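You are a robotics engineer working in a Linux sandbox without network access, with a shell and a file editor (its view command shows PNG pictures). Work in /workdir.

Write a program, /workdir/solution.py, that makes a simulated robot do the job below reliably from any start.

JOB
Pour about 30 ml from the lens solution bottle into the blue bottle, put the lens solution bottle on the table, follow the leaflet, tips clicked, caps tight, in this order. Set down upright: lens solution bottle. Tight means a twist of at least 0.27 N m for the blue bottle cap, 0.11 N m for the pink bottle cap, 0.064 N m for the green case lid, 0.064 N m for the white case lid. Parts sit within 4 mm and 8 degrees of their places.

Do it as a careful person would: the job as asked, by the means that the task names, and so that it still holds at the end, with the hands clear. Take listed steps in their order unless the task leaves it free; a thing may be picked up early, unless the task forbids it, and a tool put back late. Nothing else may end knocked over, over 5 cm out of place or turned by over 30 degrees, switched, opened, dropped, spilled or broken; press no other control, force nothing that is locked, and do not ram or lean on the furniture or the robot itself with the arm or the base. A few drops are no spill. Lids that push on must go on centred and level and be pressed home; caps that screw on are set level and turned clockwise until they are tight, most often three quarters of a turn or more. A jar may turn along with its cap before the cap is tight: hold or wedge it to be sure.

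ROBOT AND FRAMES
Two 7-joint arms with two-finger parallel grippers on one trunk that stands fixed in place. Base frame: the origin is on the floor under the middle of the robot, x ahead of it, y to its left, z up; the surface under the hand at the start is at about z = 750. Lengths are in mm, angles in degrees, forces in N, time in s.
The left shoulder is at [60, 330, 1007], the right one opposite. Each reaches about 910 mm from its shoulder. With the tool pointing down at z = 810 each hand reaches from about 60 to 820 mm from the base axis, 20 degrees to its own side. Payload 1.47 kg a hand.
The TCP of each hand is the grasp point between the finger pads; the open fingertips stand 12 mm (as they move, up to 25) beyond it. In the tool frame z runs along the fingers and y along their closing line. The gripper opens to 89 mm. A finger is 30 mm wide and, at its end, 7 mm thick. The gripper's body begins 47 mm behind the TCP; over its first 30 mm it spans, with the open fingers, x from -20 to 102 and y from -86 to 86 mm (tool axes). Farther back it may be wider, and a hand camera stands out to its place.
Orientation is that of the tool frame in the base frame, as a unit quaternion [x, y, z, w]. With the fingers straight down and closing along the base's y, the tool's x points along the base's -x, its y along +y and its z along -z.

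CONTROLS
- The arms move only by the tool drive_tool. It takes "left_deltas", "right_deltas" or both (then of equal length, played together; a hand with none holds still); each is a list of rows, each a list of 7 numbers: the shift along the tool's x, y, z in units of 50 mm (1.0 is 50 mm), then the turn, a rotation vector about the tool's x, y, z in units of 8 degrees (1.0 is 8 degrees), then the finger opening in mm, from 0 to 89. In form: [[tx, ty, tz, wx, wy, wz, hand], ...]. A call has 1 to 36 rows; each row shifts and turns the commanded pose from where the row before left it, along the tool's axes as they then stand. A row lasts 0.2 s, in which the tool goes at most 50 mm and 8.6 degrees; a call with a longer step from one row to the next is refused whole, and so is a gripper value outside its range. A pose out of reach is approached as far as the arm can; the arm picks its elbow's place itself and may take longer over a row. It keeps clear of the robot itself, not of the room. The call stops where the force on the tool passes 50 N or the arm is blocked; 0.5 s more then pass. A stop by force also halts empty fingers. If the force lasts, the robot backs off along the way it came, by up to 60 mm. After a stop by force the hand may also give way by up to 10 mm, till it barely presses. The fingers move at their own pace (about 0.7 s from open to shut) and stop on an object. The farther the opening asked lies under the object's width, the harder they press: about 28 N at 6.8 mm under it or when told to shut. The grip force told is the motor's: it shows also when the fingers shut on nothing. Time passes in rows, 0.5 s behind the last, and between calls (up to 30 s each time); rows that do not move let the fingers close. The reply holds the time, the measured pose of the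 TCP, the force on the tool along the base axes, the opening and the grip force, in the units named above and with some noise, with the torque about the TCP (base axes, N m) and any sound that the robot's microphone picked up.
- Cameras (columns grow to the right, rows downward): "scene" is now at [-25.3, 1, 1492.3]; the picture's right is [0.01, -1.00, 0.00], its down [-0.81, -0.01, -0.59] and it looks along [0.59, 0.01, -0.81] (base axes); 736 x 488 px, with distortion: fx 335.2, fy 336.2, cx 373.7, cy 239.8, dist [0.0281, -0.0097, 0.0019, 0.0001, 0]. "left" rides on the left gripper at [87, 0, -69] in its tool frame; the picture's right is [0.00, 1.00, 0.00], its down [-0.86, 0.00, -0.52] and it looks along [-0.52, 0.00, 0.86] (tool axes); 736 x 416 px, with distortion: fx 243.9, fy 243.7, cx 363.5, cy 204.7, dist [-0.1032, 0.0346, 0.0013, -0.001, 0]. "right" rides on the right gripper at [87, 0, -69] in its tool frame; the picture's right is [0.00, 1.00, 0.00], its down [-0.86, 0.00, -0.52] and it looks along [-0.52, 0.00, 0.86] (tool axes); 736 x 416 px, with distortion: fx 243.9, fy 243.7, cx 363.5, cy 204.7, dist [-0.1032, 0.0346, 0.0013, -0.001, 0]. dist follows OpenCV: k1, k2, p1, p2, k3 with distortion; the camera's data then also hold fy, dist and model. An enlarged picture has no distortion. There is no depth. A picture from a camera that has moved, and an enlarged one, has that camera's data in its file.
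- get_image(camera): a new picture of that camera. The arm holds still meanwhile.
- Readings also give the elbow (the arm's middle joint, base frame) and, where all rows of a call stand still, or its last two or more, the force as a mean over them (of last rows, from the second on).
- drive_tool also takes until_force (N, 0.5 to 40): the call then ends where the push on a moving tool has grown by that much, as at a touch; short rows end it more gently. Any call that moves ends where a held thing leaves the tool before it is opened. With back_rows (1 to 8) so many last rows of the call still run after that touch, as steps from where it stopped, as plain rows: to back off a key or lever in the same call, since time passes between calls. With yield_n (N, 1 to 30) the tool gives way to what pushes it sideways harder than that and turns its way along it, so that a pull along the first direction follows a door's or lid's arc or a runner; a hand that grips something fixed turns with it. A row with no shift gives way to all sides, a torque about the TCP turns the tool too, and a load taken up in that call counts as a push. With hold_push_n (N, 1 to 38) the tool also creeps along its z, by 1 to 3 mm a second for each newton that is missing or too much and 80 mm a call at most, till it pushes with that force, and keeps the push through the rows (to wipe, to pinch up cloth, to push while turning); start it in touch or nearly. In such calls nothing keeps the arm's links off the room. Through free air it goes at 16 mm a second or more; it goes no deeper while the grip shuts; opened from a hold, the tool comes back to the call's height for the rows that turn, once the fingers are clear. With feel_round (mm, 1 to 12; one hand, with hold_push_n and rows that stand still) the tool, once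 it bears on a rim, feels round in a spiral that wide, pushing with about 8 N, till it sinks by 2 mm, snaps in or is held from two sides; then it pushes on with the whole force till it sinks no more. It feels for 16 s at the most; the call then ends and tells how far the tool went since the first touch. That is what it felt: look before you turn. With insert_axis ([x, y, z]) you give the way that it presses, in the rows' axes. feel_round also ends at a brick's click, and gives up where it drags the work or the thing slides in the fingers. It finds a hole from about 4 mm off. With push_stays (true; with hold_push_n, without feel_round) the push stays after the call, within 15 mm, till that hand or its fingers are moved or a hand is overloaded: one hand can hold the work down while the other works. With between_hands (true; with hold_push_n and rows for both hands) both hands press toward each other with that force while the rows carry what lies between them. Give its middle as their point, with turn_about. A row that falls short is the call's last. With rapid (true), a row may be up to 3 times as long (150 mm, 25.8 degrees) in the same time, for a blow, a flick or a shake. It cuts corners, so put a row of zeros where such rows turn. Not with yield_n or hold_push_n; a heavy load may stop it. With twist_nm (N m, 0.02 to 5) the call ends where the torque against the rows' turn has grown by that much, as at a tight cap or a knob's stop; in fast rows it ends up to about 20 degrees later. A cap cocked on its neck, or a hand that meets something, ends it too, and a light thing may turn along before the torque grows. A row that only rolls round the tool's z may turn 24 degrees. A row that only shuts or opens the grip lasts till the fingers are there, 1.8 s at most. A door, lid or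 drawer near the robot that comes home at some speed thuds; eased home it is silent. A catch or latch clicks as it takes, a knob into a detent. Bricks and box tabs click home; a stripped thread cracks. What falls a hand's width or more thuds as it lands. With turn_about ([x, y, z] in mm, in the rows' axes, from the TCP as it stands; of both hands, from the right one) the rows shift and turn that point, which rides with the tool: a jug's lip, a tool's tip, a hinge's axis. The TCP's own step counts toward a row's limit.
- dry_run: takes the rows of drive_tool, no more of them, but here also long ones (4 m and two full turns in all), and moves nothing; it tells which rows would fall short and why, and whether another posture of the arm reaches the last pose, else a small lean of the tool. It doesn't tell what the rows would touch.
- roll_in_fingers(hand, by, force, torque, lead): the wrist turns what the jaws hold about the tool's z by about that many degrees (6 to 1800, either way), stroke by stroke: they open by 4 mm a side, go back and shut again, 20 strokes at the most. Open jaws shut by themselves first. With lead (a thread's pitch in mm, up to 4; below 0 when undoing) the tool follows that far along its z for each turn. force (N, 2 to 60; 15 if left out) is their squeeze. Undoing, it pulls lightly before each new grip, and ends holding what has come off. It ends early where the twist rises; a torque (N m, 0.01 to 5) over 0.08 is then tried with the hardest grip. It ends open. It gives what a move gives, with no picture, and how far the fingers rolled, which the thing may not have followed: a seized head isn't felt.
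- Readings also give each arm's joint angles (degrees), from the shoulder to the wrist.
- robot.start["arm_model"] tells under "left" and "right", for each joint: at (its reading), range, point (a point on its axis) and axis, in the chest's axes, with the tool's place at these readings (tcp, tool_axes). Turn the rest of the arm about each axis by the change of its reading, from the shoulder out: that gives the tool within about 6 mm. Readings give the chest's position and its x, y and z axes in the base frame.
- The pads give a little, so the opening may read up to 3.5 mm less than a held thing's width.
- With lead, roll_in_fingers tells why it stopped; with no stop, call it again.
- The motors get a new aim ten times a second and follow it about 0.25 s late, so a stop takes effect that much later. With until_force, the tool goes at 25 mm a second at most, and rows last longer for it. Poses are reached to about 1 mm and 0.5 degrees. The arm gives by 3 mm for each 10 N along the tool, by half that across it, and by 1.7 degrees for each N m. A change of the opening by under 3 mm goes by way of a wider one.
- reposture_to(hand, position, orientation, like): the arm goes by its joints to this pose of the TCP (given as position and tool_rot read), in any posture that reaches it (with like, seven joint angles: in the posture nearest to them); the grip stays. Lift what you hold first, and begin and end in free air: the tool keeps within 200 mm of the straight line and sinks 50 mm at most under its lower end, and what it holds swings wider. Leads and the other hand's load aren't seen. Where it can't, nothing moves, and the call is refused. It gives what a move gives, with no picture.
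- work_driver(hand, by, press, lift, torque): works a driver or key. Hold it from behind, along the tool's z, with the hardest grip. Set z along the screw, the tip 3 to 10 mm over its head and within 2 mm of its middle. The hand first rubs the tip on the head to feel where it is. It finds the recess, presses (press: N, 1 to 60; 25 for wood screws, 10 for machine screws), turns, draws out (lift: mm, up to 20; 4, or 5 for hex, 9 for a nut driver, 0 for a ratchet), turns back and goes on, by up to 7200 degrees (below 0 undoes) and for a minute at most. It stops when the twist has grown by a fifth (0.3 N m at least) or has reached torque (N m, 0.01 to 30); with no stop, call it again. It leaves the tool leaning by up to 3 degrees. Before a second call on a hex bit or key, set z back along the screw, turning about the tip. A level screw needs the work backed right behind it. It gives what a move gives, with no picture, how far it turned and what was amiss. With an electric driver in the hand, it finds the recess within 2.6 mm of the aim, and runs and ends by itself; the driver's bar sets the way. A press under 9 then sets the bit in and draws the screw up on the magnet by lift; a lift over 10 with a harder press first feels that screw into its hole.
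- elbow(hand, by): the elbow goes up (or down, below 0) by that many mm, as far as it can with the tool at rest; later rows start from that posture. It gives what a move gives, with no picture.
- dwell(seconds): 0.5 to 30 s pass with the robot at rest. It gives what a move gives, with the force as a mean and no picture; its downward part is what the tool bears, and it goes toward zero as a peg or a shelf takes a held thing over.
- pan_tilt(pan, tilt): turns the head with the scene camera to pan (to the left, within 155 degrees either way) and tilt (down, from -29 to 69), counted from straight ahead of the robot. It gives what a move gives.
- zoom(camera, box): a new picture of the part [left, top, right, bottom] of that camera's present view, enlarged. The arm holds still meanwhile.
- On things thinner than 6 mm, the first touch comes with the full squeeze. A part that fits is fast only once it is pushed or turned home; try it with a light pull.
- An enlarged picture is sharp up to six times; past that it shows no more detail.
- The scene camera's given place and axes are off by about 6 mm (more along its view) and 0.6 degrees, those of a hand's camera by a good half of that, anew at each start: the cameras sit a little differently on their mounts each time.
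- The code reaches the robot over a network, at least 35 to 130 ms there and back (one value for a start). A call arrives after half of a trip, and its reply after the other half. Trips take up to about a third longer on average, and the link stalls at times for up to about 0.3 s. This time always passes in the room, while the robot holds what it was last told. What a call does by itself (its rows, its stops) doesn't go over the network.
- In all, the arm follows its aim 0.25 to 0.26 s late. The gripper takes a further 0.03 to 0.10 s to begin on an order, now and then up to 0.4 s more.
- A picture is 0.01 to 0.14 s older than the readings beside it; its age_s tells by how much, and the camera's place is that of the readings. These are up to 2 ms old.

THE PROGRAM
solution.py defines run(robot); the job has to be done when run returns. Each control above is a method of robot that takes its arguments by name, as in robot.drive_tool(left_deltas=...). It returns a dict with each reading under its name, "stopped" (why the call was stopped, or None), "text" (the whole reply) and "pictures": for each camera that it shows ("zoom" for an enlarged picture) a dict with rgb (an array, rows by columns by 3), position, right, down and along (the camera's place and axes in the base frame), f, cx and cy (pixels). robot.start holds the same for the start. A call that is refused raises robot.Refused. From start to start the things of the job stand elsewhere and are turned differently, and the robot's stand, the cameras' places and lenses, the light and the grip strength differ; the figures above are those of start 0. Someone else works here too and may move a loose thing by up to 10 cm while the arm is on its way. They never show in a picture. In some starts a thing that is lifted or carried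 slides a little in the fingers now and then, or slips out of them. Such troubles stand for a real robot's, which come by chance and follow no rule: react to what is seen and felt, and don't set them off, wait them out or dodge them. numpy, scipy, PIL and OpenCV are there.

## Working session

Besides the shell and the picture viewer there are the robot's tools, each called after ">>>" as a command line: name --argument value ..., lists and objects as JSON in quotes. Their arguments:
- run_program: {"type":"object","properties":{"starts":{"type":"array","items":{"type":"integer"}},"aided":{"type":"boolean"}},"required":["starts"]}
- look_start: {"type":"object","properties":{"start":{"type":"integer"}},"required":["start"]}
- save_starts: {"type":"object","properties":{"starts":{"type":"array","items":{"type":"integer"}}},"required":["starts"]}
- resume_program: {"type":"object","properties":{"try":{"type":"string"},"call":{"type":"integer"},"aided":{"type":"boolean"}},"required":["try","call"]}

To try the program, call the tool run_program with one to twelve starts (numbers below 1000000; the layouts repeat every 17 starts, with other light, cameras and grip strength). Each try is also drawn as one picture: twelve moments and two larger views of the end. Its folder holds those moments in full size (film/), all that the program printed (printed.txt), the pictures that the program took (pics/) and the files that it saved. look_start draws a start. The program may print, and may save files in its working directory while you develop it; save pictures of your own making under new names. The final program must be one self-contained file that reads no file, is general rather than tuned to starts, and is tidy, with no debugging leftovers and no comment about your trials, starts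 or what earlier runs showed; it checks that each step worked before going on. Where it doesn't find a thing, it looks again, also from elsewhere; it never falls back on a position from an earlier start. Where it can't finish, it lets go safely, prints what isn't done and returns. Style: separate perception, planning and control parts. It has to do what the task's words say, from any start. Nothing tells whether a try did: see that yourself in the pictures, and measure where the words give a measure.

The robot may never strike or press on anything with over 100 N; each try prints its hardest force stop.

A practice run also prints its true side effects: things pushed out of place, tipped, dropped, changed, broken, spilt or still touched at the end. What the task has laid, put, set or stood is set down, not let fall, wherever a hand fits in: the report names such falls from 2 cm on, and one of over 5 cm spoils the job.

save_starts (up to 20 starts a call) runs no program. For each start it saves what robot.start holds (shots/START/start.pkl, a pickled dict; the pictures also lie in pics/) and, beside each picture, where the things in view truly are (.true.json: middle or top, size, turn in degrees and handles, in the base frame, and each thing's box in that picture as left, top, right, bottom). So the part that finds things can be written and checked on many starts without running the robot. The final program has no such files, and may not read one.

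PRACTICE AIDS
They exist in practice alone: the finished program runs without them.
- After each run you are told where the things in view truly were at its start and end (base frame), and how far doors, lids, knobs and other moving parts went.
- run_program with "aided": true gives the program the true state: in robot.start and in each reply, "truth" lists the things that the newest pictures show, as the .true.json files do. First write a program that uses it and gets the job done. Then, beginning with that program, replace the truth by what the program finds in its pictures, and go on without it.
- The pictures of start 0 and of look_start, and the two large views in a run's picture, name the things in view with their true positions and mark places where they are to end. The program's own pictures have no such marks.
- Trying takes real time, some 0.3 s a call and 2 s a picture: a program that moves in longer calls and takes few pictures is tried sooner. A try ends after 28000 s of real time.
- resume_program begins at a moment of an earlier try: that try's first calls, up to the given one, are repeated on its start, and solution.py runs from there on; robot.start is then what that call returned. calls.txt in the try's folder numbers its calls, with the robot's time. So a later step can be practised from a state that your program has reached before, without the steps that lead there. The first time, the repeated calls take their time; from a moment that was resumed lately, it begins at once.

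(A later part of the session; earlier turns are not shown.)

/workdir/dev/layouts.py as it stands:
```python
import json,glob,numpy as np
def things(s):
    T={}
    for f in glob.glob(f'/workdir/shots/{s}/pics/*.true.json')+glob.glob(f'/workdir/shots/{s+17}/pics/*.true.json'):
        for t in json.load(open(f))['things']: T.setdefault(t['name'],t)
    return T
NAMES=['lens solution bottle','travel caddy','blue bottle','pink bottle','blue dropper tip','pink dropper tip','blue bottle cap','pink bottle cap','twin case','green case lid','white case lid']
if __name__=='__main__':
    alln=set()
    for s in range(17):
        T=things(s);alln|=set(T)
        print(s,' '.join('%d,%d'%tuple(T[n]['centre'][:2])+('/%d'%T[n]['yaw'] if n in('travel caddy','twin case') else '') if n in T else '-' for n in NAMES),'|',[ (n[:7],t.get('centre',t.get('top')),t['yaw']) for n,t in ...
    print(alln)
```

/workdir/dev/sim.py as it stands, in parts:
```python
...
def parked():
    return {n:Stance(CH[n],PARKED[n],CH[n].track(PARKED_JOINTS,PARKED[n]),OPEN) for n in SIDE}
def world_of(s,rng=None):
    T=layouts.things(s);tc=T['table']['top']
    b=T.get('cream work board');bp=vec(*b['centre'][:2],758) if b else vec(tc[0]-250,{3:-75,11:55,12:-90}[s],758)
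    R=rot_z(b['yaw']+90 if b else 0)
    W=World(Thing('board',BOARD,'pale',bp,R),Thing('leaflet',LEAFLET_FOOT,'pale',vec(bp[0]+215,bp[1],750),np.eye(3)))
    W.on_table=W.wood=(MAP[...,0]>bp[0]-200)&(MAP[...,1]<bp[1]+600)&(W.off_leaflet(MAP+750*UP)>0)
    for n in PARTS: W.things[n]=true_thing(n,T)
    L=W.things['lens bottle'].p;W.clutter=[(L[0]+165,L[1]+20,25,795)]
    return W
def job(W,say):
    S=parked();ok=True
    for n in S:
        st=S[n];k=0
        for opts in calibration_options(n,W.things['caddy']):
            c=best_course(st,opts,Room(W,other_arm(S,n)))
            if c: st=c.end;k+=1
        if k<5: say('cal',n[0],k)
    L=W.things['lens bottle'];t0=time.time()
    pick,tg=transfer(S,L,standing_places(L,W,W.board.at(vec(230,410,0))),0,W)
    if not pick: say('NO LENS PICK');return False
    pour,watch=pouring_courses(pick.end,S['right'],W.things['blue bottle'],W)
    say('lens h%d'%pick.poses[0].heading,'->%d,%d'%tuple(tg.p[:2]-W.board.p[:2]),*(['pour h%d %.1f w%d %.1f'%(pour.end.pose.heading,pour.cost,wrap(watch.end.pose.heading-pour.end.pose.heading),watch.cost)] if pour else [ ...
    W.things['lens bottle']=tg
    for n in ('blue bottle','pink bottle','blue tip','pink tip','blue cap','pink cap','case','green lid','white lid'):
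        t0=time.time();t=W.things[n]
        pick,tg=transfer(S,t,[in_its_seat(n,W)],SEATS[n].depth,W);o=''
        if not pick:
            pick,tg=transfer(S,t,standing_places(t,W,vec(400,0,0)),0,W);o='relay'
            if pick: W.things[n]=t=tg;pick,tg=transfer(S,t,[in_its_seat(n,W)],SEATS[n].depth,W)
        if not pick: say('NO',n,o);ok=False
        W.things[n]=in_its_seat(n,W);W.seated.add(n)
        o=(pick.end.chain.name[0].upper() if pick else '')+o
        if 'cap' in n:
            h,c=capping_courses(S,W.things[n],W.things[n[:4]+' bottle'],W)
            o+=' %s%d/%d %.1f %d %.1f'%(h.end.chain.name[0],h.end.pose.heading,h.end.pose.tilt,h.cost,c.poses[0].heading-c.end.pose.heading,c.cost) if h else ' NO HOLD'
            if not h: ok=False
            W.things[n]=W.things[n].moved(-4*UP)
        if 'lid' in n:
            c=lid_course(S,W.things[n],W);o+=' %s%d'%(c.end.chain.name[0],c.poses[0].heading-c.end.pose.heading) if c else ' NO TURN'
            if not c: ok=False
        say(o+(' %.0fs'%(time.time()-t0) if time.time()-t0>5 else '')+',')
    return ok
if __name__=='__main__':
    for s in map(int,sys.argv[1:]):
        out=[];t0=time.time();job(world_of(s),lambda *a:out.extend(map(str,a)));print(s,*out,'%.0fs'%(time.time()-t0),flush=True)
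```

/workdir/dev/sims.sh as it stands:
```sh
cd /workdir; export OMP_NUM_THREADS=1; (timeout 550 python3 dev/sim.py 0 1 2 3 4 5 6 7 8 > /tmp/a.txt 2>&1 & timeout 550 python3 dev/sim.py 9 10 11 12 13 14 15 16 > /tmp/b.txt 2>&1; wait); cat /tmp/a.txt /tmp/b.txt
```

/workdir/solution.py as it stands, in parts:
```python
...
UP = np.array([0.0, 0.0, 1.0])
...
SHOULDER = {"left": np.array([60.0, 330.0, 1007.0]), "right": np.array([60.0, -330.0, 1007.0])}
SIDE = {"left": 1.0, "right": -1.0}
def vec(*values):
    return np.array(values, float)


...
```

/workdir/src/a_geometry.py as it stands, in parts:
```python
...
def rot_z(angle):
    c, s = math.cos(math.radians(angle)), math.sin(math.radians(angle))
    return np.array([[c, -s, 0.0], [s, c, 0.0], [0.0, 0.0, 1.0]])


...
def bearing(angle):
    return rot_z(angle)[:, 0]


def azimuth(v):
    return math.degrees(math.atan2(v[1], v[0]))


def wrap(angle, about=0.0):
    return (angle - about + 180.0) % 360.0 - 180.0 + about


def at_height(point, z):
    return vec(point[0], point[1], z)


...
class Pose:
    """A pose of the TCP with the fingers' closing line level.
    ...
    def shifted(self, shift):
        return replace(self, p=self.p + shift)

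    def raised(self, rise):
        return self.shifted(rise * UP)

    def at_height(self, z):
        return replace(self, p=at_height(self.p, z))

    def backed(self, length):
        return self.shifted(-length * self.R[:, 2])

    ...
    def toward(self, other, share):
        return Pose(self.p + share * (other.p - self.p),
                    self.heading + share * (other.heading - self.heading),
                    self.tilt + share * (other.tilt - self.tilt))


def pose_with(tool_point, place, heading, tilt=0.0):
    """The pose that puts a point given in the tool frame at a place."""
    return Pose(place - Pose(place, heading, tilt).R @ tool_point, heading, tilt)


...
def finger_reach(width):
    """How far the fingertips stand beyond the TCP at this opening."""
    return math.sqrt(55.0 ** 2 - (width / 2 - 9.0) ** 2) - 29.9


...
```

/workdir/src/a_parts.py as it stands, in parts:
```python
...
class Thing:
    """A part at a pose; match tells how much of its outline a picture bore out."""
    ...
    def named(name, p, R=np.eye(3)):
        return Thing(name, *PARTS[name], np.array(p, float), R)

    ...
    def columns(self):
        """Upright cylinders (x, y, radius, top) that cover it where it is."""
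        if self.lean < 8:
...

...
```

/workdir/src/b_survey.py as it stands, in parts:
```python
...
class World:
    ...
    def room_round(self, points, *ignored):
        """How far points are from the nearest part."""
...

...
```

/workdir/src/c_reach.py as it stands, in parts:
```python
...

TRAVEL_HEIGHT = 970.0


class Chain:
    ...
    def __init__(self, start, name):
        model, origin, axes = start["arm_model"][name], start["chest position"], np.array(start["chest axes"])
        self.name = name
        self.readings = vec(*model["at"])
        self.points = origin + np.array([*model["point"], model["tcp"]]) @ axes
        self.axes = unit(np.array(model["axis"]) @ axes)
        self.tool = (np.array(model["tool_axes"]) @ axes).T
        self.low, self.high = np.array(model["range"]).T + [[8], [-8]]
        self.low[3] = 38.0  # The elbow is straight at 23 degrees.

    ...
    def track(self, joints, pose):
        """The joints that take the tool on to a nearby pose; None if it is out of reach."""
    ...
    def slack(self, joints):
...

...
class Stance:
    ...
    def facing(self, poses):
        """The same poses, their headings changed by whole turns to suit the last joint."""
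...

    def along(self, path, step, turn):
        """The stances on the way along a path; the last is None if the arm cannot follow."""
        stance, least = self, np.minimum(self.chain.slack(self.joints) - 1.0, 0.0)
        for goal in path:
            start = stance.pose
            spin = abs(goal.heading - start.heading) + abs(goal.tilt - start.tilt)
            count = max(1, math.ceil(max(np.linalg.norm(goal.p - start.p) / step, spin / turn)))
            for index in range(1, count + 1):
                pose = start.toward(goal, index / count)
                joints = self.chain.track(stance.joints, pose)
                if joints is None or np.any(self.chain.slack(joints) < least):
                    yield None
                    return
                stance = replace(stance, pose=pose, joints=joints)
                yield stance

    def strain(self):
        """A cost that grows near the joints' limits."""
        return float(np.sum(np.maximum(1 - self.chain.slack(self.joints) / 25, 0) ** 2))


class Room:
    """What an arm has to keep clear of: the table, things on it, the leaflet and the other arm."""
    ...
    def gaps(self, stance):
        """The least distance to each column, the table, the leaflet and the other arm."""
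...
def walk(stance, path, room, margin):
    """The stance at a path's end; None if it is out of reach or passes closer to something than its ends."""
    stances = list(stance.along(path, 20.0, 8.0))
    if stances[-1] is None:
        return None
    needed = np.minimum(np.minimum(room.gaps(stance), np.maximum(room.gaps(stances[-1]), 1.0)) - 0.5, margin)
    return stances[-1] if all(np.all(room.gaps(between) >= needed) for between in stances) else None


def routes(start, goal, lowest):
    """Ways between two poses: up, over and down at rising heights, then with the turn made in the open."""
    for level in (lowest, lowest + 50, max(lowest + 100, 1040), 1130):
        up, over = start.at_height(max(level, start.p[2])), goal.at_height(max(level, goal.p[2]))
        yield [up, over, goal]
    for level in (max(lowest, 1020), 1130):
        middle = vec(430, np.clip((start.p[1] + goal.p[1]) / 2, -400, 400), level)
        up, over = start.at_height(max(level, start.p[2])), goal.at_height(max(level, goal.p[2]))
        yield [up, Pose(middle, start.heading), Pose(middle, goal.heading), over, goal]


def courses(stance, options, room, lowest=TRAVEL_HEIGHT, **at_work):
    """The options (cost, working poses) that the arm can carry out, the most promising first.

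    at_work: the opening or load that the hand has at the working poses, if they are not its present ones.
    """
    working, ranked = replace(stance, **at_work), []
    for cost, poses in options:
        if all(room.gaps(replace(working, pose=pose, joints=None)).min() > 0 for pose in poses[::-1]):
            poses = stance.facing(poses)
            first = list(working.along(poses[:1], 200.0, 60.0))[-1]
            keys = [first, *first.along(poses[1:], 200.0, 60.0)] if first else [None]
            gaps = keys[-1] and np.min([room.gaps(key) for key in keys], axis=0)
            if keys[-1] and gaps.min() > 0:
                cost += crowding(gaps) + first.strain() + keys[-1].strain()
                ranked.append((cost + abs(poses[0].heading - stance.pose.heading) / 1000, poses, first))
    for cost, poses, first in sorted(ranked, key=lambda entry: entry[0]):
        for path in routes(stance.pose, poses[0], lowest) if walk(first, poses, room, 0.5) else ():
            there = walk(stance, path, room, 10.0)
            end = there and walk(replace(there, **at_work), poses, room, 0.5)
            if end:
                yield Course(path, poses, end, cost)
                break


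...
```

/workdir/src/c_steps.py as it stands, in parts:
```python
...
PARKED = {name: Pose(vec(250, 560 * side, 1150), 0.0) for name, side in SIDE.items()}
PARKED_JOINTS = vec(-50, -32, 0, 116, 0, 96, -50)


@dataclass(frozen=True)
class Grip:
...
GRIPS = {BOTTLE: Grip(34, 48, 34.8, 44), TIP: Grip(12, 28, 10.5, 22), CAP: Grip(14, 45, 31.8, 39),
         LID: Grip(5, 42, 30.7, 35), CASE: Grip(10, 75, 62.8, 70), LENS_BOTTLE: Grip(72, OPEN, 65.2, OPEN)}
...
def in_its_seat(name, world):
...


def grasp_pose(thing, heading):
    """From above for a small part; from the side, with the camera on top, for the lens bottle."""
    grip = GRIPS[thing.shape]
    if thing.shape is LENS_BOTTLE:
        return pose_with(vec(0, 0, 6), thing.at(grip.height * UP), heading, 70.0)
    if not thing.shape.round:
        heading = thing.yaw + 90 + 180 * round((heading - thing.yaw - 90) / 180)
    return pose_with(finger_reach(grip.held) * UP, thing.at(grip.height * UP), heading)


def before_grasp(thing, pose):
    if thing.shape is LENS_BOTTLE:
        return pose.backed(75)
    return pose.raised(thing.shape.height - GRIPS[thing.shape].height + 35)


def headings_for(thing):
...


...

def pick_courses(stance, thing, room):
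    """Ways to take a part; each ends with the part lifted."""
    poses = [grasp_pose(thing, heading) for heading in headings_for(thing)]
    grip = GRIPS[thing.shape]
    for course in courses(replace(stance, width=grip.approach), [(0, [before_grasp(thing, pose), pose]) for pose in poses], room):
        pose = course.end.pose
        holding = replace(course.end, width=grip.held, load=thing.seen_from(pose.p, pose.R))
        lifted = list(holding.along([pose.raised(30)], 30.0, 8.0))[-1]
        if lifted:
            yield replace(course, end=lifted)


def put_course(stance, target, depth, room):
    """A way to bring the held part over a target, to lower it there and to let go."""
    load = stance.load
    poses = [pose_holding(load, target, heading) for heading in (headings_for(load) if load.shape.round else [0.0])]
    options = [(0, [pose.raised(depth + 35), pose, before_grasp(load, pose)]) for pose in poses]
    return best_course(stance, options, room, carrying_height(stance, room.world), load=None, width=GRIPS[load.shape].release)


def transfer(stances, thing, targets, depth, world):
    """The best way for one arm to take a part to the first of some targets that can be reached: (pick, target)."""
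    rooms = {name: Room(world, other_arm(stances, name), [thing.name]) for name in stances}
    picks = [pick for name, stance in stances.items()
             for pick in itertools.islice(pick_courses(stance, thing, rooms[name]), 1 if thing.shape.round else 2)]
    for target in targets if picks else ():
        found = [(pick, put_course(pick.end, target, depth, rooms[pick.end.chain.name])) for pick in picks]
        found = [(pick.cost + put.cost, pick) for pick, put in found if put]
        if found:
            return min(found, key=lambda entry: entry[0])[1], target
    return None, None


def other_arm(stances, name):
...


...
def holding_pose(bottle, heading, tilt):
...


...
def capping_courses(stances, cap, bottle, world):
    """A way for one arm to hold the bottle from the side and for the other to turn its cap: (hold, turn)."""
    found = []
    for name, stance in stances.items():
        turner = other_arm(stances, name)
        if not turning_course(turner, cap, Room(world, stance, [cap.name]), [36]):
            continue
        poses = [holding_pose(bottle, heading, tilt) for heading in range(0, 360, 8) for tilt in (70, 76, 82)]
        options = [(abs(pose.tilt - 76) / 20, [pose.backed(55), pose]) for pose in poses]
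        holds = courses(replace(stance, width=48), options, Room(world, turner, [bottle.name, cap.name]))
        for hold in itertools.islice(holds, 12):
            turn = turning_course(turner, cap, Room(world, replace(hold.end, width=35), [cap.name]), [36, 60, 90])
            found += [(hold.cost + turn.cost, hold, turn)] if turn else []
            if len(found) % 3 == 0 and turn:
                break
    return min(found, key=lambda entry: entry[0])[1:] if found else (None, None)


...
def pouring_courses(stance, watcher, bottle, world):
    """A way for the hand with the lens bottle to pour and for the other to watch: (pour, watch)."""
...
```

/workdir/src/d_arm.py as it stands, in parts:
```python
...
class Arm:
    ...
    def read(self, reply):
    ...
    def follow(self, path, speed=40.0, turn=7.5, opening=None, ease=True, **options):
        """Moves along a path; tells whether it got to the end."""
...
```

```bash
cd /workdir && cat > dev/t7.py <<'E'
exec(open('/workdir/dev/sim.py').read().split("if __name__")[0])
S=parked()
def why(room,st):
    g=room.gaps(st);k=g.argmin();n=len(room.columns)
    return '%.0f%s'%(g[k],'(%d,%d,%d)'%tuple(room.columns[k][[0,1,3]]) if k<n else ('gr','leaf','oth')[k-n])
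def diag(st,poses,room):
    poses=st.facing(poses)
    for p in poses[::-1]:
        x=replace(st,pose=p,joints=None)
        if room.gaps(x).min()<=0: return 'H'+why(room,x)
    q=st.joints;a=st.pose
    for p in poses:
        for s in np.linspace(0,1,9)[1:]:
            q2=st.chain.track(q,a.toward(p,s))
            if q2 is None: return 'far'
            q=q2
            if st.chain.slack(q).min()<0: return 'J%d'%(st.chain.slack(q).argmin()+1)
        a=p;x=replace(st,pose=p,joints=q)
        if room.gaps(x).min()<=0: return 'A'+why(room,x)
    return 'OK'
if __name__=='__main__':
  for s in (1,3,7,8):
    W=world_of(s);W.things['lens bottle']=Thing.named('lens bottle',at_height(W.board.at(vec(230,410,0)),750))
    for n in ('blue bottle','pink bottle','blue tip','pink tip','blue cap'): W.things[n]=in_its_seat(n,W)
    B=W.things['blue bottle'];print(s,B.p,W.things['caddy'].yaw)
    for n in S:
        room=Room(W,other_arm(S,n),['blue bottle','blue cap'])
        print(' ',n[0],*['%d:%s'%(h,diag(replace(S[n],width=48),[holding_pose(B,h,76).backed(55),holding_pose(B,h,76)],room)) for h in (range(-180,1,20) if n=='left' else range(0,181,20))])
  W=world_of(1);t=W.things['pink cap']
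  print(*['%d:%s'%(h,diag(replace(S['right'],width=45),[before_grasp(t,grasp_pose(t,h)),grasp_pose(t,h)],Room(W,S['left'],['pink cap']))) for h in range(-180,180,30)])
E
python3 dev/t7.py
```

```text
1 [ 339.99 -203.79  762.  ] 47.0
  l -180:H-22(391,-148,838) -160:H-19(391,-148,822) -140:H-30(391,-148,838) -120:H-27(391,-148,838) -100:H-19(391,-148,822) -80:H-14(391,-148,838) -60:J4 -40:J2 -20:J2 0:J2
  r 0:J4 20:H-57(60,-330,900) 40:H-23(60,-330,900) 60:H-5(264,-352,792) 80:J7 100:J7 120:J7 140:J7 160:H-2leaf 180:H-22(391,-148,838)
3 [ 527.67 -188.38  762.  ] 91.0
  l -180:H-131leaf -160:H-117leaf -140:H-77leaf -120:H-19(526,-112,822) -100:H-29(526,-112,838) -80:H-30(526,-112,838) -60:H-19(526,-112,822) -40:H-19(526,-112,838) -20:A-13gr 0:J2
  r 0:J4 20:H-5(373,-250,792) 40:J4 60:OK 80:OK 100:OK 120:OK 140:H-32leaf 160:H-87leaf 180:H-131leaf
7 [ 324.42 -158.6   762.  ] 23.0
  l -180:H-19(394,-128,822) -160:H-27(394,-128,838) -140:H-23(394,-128,838) -120:H-15(394,-128,822) -100:H-10(394,-128,822) -80:J4 -60:J4 -40:J2 -20:J2 0:J2
  r 0:J2 20:H-27(60,-330,900) 40:H-44(60,-330,900) 60:J4 80:J4 100:J7 120:H-3(395,-322,792) 140:H-5(394,-128,822) 160:H-18(394,-128,838) 180:H-19(394,-128,822)
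8 [294.6  -60.58 762.  ] 14.999999999999998
  l -180:H-25(368,-40,838) -160:H-29(368,-40,838) -140:H-19(368,-40,822) -120:H-21(368,-40,838) -100:H-2(368,-40,822) -80:J4 -60:J4 -40:J2 -20:J2 0:J2
  r 0:J2 20:J2 40:H-1(60,-330,900) 60:H-35(60,-330,900) 80:H-6(267,-216,792) 100:J4 120:J7 140:H-11(368,-40,838) 160:H-18(368,-40,822) 180:H-25(368,-40,838)
-180:J4 -150:J4 -120:J4 -90:J4 -60:J4 -30:J4 0:J4 30:J4 60:J4 90:J4 120:J4 150:J4
```

```bash
cd /workdir && python3 - <<'E'
p='src/c_reach.py';s=open(p).read()
a=s.index("def routes(");b=s.index("def courses(")
s=s[:a]+'''def route(stance, goal, level, detour):
    """Up, over and down. An empty hand travels hanging from its wrist; a detour leads round the shoulder."""
    up, over = (pose.at_height(max(level, pose.p[2])) for pose in (stance.pose, goal))
    first, last = up, over
    if not stance.load:
        first, last = (Pose(at_height(pose.backed(200).p, pose.p[2]), pose.heading) for pose in (up, over))
    middle = first.toward(last, 0.5)
    middle = middle.shifted(detour * bearing(azimuth(middle.backed(200).p - SHOULDER[stance.chain.name])))
    return [up, first, *[middle][:detour], last, over, goal]


'''+s[b:]
s=s.replace('''            first = list(working.along(poses[:1], 200.0, 60.0))[-1]
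''','''            first = working.roughly_at(route(stance, poses[0], lowest, 60)[2:])
''')
s=s.replace('''        for path in routes(stance.pose, poses[0], lowest) if walk(first, poses, room, 0.5) else ():
''','''        for detour, rise in itertools.product((0, 90, 180), (0, 45, 110, 180)) if walk(first, poses, room, 0.5) else ():
            path = route(stance, poses[0], lowest + rise, detour)
''')
a=s.index("    def along(");b=s.index("    def strain(")
s=s[:a]+'''    def along(self, path, step, turn, strict=True):
        """The stances on the way along a path; the last is None if the arm cannot follow."""
        stance, least = self, np.minimum(self.chain.slack(self.joints) - 1.0, 0.0)
        for goal in path:
            start = stance.pose
            spin = abs(goal.heading - start.heading) + abs(goal.tilt - start.tilt)
            count = math.ceil(max(np.linalg.norm(goal.p - start.p) / step, spin / turn))
            for index in range(1, count + 1):
                pose = start.toward(goal, index / count)
                joints = self.chain.track(stance.joints, pose)
                if joints is None or (strict and np.any(self.chain.slack(joints) < least)):
                    yield None
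                    return
                stance = replace(stance, pose=pose, joints=joints)
                yield stance

    def roughly_at(self, path):
        """The stance at a path's end, found in long strides; None if it is out of reach."""
        end = [self, *self.along(path, 250.0, 60.0, strict=False)][-1]
        return end if end and self.chain.slack(end.joints).min() > -3 else None

'''+s[b:]
s=s.replace("stances = list(stance.along(path, 20.0, 8.0))","stances = [stance, *stance.along(path, 20.0, 8.0)]")
open(p,'w').write(s)
p='src/c_steps.py';s=open(p).read()
a=s.index("def grasp_pose(");b=s.index("def before_grasp")
s=s[:a]+'''def grasp_pose(thing, heading, tilt=0.0):
    """From above for a small part; from the side, with the camera on top, for the lens bottle."""
    grip = GRIPS[thing.shape]
    if thing.shape is LENS_BOTTLE:
        return pose_with(vec(0, 0, 6), thing.at(grip.height * UP), heading, tilt)
    if not thing.shape.round:
        heading = thing.yaw + 90 + 180 * round((heading - thing.yaw - 90) / 180)
    return pose_with(finger_reach(grip.held) * UP, thing.at((grip.height + abs(tilt) / 6) * UP), heading, tilt)


'''+s[b:]
s=s.replace('''def pick_courses(stance, thing, room):
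    """Ways to take a part; each ends with the part lifted."""
    poses = [grasp_pose(thing, heading) for heading in headings_for(thing)]
    grip = GRIPS[thing.shape]
    for course in courses(replace(stance, width=grip.approach), [(0, [before_grasp(thing, pose), pose]) for pose in poses], room):
''','''def pick_courses(stance, thing, room, tilts):
    """Ways to take a part; each ends with the part lifted."""
    grip = GRIPS[thing.shape]
    poses = [grasp_pose(thing, heading, tilt) for heading in headings_for(thing) for tilt in tilts]
    options = [(abs(pose.tilt - tilts[0]) / 10, [before_grasp(thing, pose), pose]) for pose in poses]
    for course in courses(replace(stance, width=grip.approach), options, room):
''')
s=s.replace("def transfer(stances, thing, targets, depth, world):","def transfer(stances, thing, targets, depth, world, tilts=(0,)):")
s=s.replace("pick_courses(stance, thing, rooms[name]), 1","pick_courses(stance, thing, rooms[name], tilts), 1")
s=s.replace("PARKED_JOINTS = vec(-50, -32, 0, 116, 0, 96, -50)\n","PARKED_JOINTS = vec(-50, -32, 0, 116, 0, 96, -50)\nSIDE_GRIP = (70,)\nANY_GRIP = (0, -12, 12, -22, 22)\n")
open(p,'w').write(s)
p='dev/sim.py';s=open(p).read()
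s=s.replace("vec(230,410,0))),0,W)","vec(230,410,0))),0,W,SIDE_GRIP)").replace("vec(400,0,0)),0,W)","vec(400,0,0)),0,W,ANY_GRIP)")
s=s.replace("""        if 'cap' in n:
""","""        for n in ('blue cap','pink cap') if n=='pink cap' else [n] if 'lid' in n else ():
          if 'cap' in n:
""")
s=s.replace("""        if 'lid' in n:
            c=""","""          if 'lid' in n:
            c=""")
s=s.replace("""    pour,watch=pouring_courses(pick.end,S['right'],W.things['blue bottle'],W)
""","""    pour,watch=pouring_courses(pick.end,S['right'],W.things['blue bottle'],W)
""")
open(p,'w').write(s)
E
bash dev/sims.sh
```

```text
0 lens h89 ->222,416 pour h19 1.0 w-80 0.3 1s| R, R, L, R, R, L l-88/76 3.4 60 2.8 l-96/76 3.4 90 2.3 7s, R, R l18, R l18, 15s
1 lens h90 ->254,396 NO POUR 1s| L, L, R, R, L, Lrelay r152/76 4.0 60 2.8 r-104/76 2.9 90 2.2 9s, R, L l18, R r24, 16s
2 lens h90 ->243,407 pour h29 1.0 w-80 0.2 2s| L, R, R, L, L, L r128/76 3.6 60 3.0 l-128/76 3.6 60 2.9 6s, R, R r18, L r18, 15s
3 lens h119 ->237,404 pour h10 1.0 w-80 0.3 1s| R, L, R, L, R, L NO HOLD r-80/76 3.5 90 2.2 6s, L, R r18, R r18, 15s
4 lens h140 ->236,404 NO POUR 1s| L, L, R 6s, R, L, L l-88/76 3.5 90 2.7 r88/76 3.2 90 2.3 8s, R, R l18, L l24, 22s
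5 lens h90 ->258,393 pour h29 1.0 w-80 0.2 2s| L, R, L, R, L, R r120/76 3.5 60 2.9 l-112/76 3.2 90 2.4 5s, L, R l18, R l18, 15s
6 lens h100 ->223,407 pour h20 1.0 w-80 0.3 1s| L, R, R, R, L, L l-136/76 3.0 60 2.8 r160/76 3.4 90 2.5 6s, L, R l18, L l24, 18s
7 lens h89 ->210,411 NO POUR 1s| L, L, L, R, L, R r128/76 4.4 60 3.4 l-120/76 2.7 90 2.3 6s, L, R l18 6s, R l24, 17s
8 lens h99 ->241,398 pour h30 1.3 w-80 0.2 1s| R, L, L, R, R, L r120/76 4.6 60 3.7 l-128/76 2.7 60 2.7 7s, L, L l18, R l24, 14s
9 lens h90 ->249,401 pour h-10 2.2 w-80 0.3 1s| L, L, R, L, L, R l-120/76 2.8 90 2.5 r119/76 3.2 60 3.0, R, R l18, L l18, 14s
10 lens h70 ->228,411 pour h0 1.0 w-80 0.3 1s| L, L, NO blue tip relay relay, L, L, L l-120/76 2.7 60 2.8 r120/76 2.7 60 2.8 5s, L, R l18 7s, R l24, 20s
11 lens h-90 ->233,402 pour h-70 1.0 w-70 1.0 2s| L, L, L, R, L, L r111/76 2.8 90 2.5 l-120/76 3.3 60 2.8 8s, L, R l18, L l24, 16s
12 lens h69 ->216,421 pour h10 1.0 w-80 0.3 2s| L, R, L, R, L, R l-112/76 3.2 90 2.3 r144/76 3.2 60 3.2 6s, R, L l18, R l24, 14s
13 lens h120 ->228,417 pour h19 1.4 w-80 0.5 2s| L, L, R, R, L, R l-112/76 3.3 90 2.2 r-104/76 4.0 90 2.2 7s, R, L l18, L l24, 16s
14 lens h90 ->230,398 NO POUR 1s| L, L, L, L, L, R l-120/76 2.8 90 2.4 r136/76 3.1 60 3.2 12s, L, R l18, L l24, 20s
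15 lens h90 ->241,397 pour h-30 1.1 w80 0.2 2s| L, R, L, L, R, L l-120/76 3.6 90 2.7 l-136/76 2.9 60 2.8 6s, R, R l18, L l24, 14s
16 lens h89 ->251,392 pour h30 1.1 w-80 0.2 2s| R, L, L, R, R, L r184/76 3.2 60 2.8 r168/76 3.1 90 2.4 7s, R, L l18, L l24, 15s
```

```bash
cd /workdir && python3 - <<'E'
p='src/c_reach.py';s=open(p).read()
s=s.replace('''    def along(self, path''','''    def within_reach(self, pose):
        """A pose in the air, drawn toward the shoulder by as much as an upright hand falls short of it."""
        offset = pose.backed(WRIST_LENGTH).p - SHOULDER[self.chain.name]
        beyond = math.hypot(*offset[:2]) - WRIST_OFFSET - math.sqrt(max(ARM_LENGTH ** 2 - offset[2] ** 2, 0.0))
        return pose.shifted(-beyond * bearing(azimuth(offset))) if beyond > 0 else pose

    def along(self, path''')
s=s.replace("TRAVEL_HEIGHT = 970.0\n","TRAVEL_HEIGHT = 970.0\nARM_LENGTH, WRIST_OFFSET, WRIST_LENGTH = 632.0, 76.0, 247.0\n")
s=s.replace("self.low[3] = 38.0","self.low[3] = 36.0")
s=s.replace("up, over = (pose.at_height(max(level, pose.p[2])) for pose in (stance.pose, goal))","up, over = (stance.within_reach(pose.at_height(level)) if pose.p[2] < level else pose for pose in (stance.pose, goal))")
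s=s.replace("first, last = (Pose(at_height(pose.backed(200).p, pose.p[2]), pose.heading) for pose in (up, over))","first, last = (stance.within_reach(Pose(at_height(pose.backed(200).p, pose.p[2]), pose.heading)) for pose in (up, over))")
s=s.replace('''            poses = stance.facing(poses)
            first''','''            poses = stance.facing(poses)
            if len(poses) > 1 and np.linalg.norm(stance.within_reach(poses[0]).p - poses[0].p) < 20:
                poses[0] = stance.within_reach(poses[0])
            first''')
open(p,'w').write(s)
p='src/c_steps.py';s=open(p).read()
s=s.replace("options = [(0, [pose.raised(depth + 35), pose, before_grasp(load, pose)]) for pose in poses]","options = [(0, [pose.raised(depth + 35), pose.raised(depth), pose]) for pose in poses]")
s=s.replace("options = [(abs(pose.tilt - 76) / 20, [pose.backed(55), pose]) for pose in poses]","options = [(abs(pose.tilt - 76) / 20 + abs(wrap(pose.heading + 90 * SIDE[name])) / 120, [pose.backed(55), pose])\n                   for pose in poses]")
open(p,'w').write(s)
p='dev/sim.py';s=open(p).read()
s=s.replace("if __name__=='__main__':","""def random_world(s):
    rng=np.random.default_rng(s);W=world_of(s%17);L=W.things['lens bottle'];W.things={'lens bottle':L}
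    for n in PARTS:
        if n=='lens bottle': continue
        while 1:
            r=PARTS[n][0].radius;u=rng.uniform(-1,1,2)*((135,170) if n=='caddy' else (150,290))
            t=Thing.named(n,W.board.at(vec(*u,0)),rot_z(rng.uniform(-180,180)))
            if n=='caddy' and not(-200<t.p[1]<70): continue
            if min(W.room_round(vec(*c[:3]))-c[2] for c in t.columns)>22: break
        W.things[n]=t
    return W
if __name__=='__main__':""").replace("job(world_of(s),","job(world_of(s) if s<17 else random_world(s),")
s=s.replace("    S=parked();ok=True\n","    S=parked();ok=True;say('C%d,%d/%d'%(*W.things['caddy'].p[:2],W.things['caddy'].yaw))\n")
open(p,'w').write(s)
E
cat > dev/sims.sh <<'E'
cd /workdir; export OMP_NUM_THREADS=1; m=$((($1+$2)/2)); (timeout 570 python3 dev/sim.py $(seq $1 $m) > /tmp/a.txt 2>&1 & timeout 570 python3 dev/sim.py $(seq $((m+1)) $2) > /tmp/b.txt 2>&1; wait); cat /tmp/a.txt /tmp/b.txt
E
bash dev/sims.sh 0 50 > /tmp/all.txt; wc -l /tmp/all.txt; grep -c "NO POUR" /tmp/all.txt; sed 's/NO POUR//; s/lens.*|//' /tmp/all.txt | grep -E "NO|relay|rror|^[137] "
```

```text
51 /tmp/all.txt
18
1 C382,-191/47  L, L, R, R, L, L r144/76 4.4 60 2.9 l-112/76 3.1 90 2.2 6s, R, L l18, R r24, 12s
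3 C549,-150/91  R, L, R, L, R, L r95/76 3.2 60 3.5 l-96/76 3.1 60 2.7 6s, R, R r18, R r18, 14s
7 C368,-164/23  L, L, L, R, L, R r128/76 4.7 60 3.4 l-112/76 3.0 90 2.2 6s, L, L l18, R l24, 12s
10 C419,-11/-90  L, L, NO blue tip relay relay, L, L, L l-120/76 3.0 60 2.8 r120/76 3.0 60 2.8, L, R l18, R l24, 14s
46 C564,63/-149  L, R, Lrelay, L, L, L r104/82 4.1 90 2.0 r96/76 2.9 89 2.4 8s, R, R l18, R r24, 19s
```

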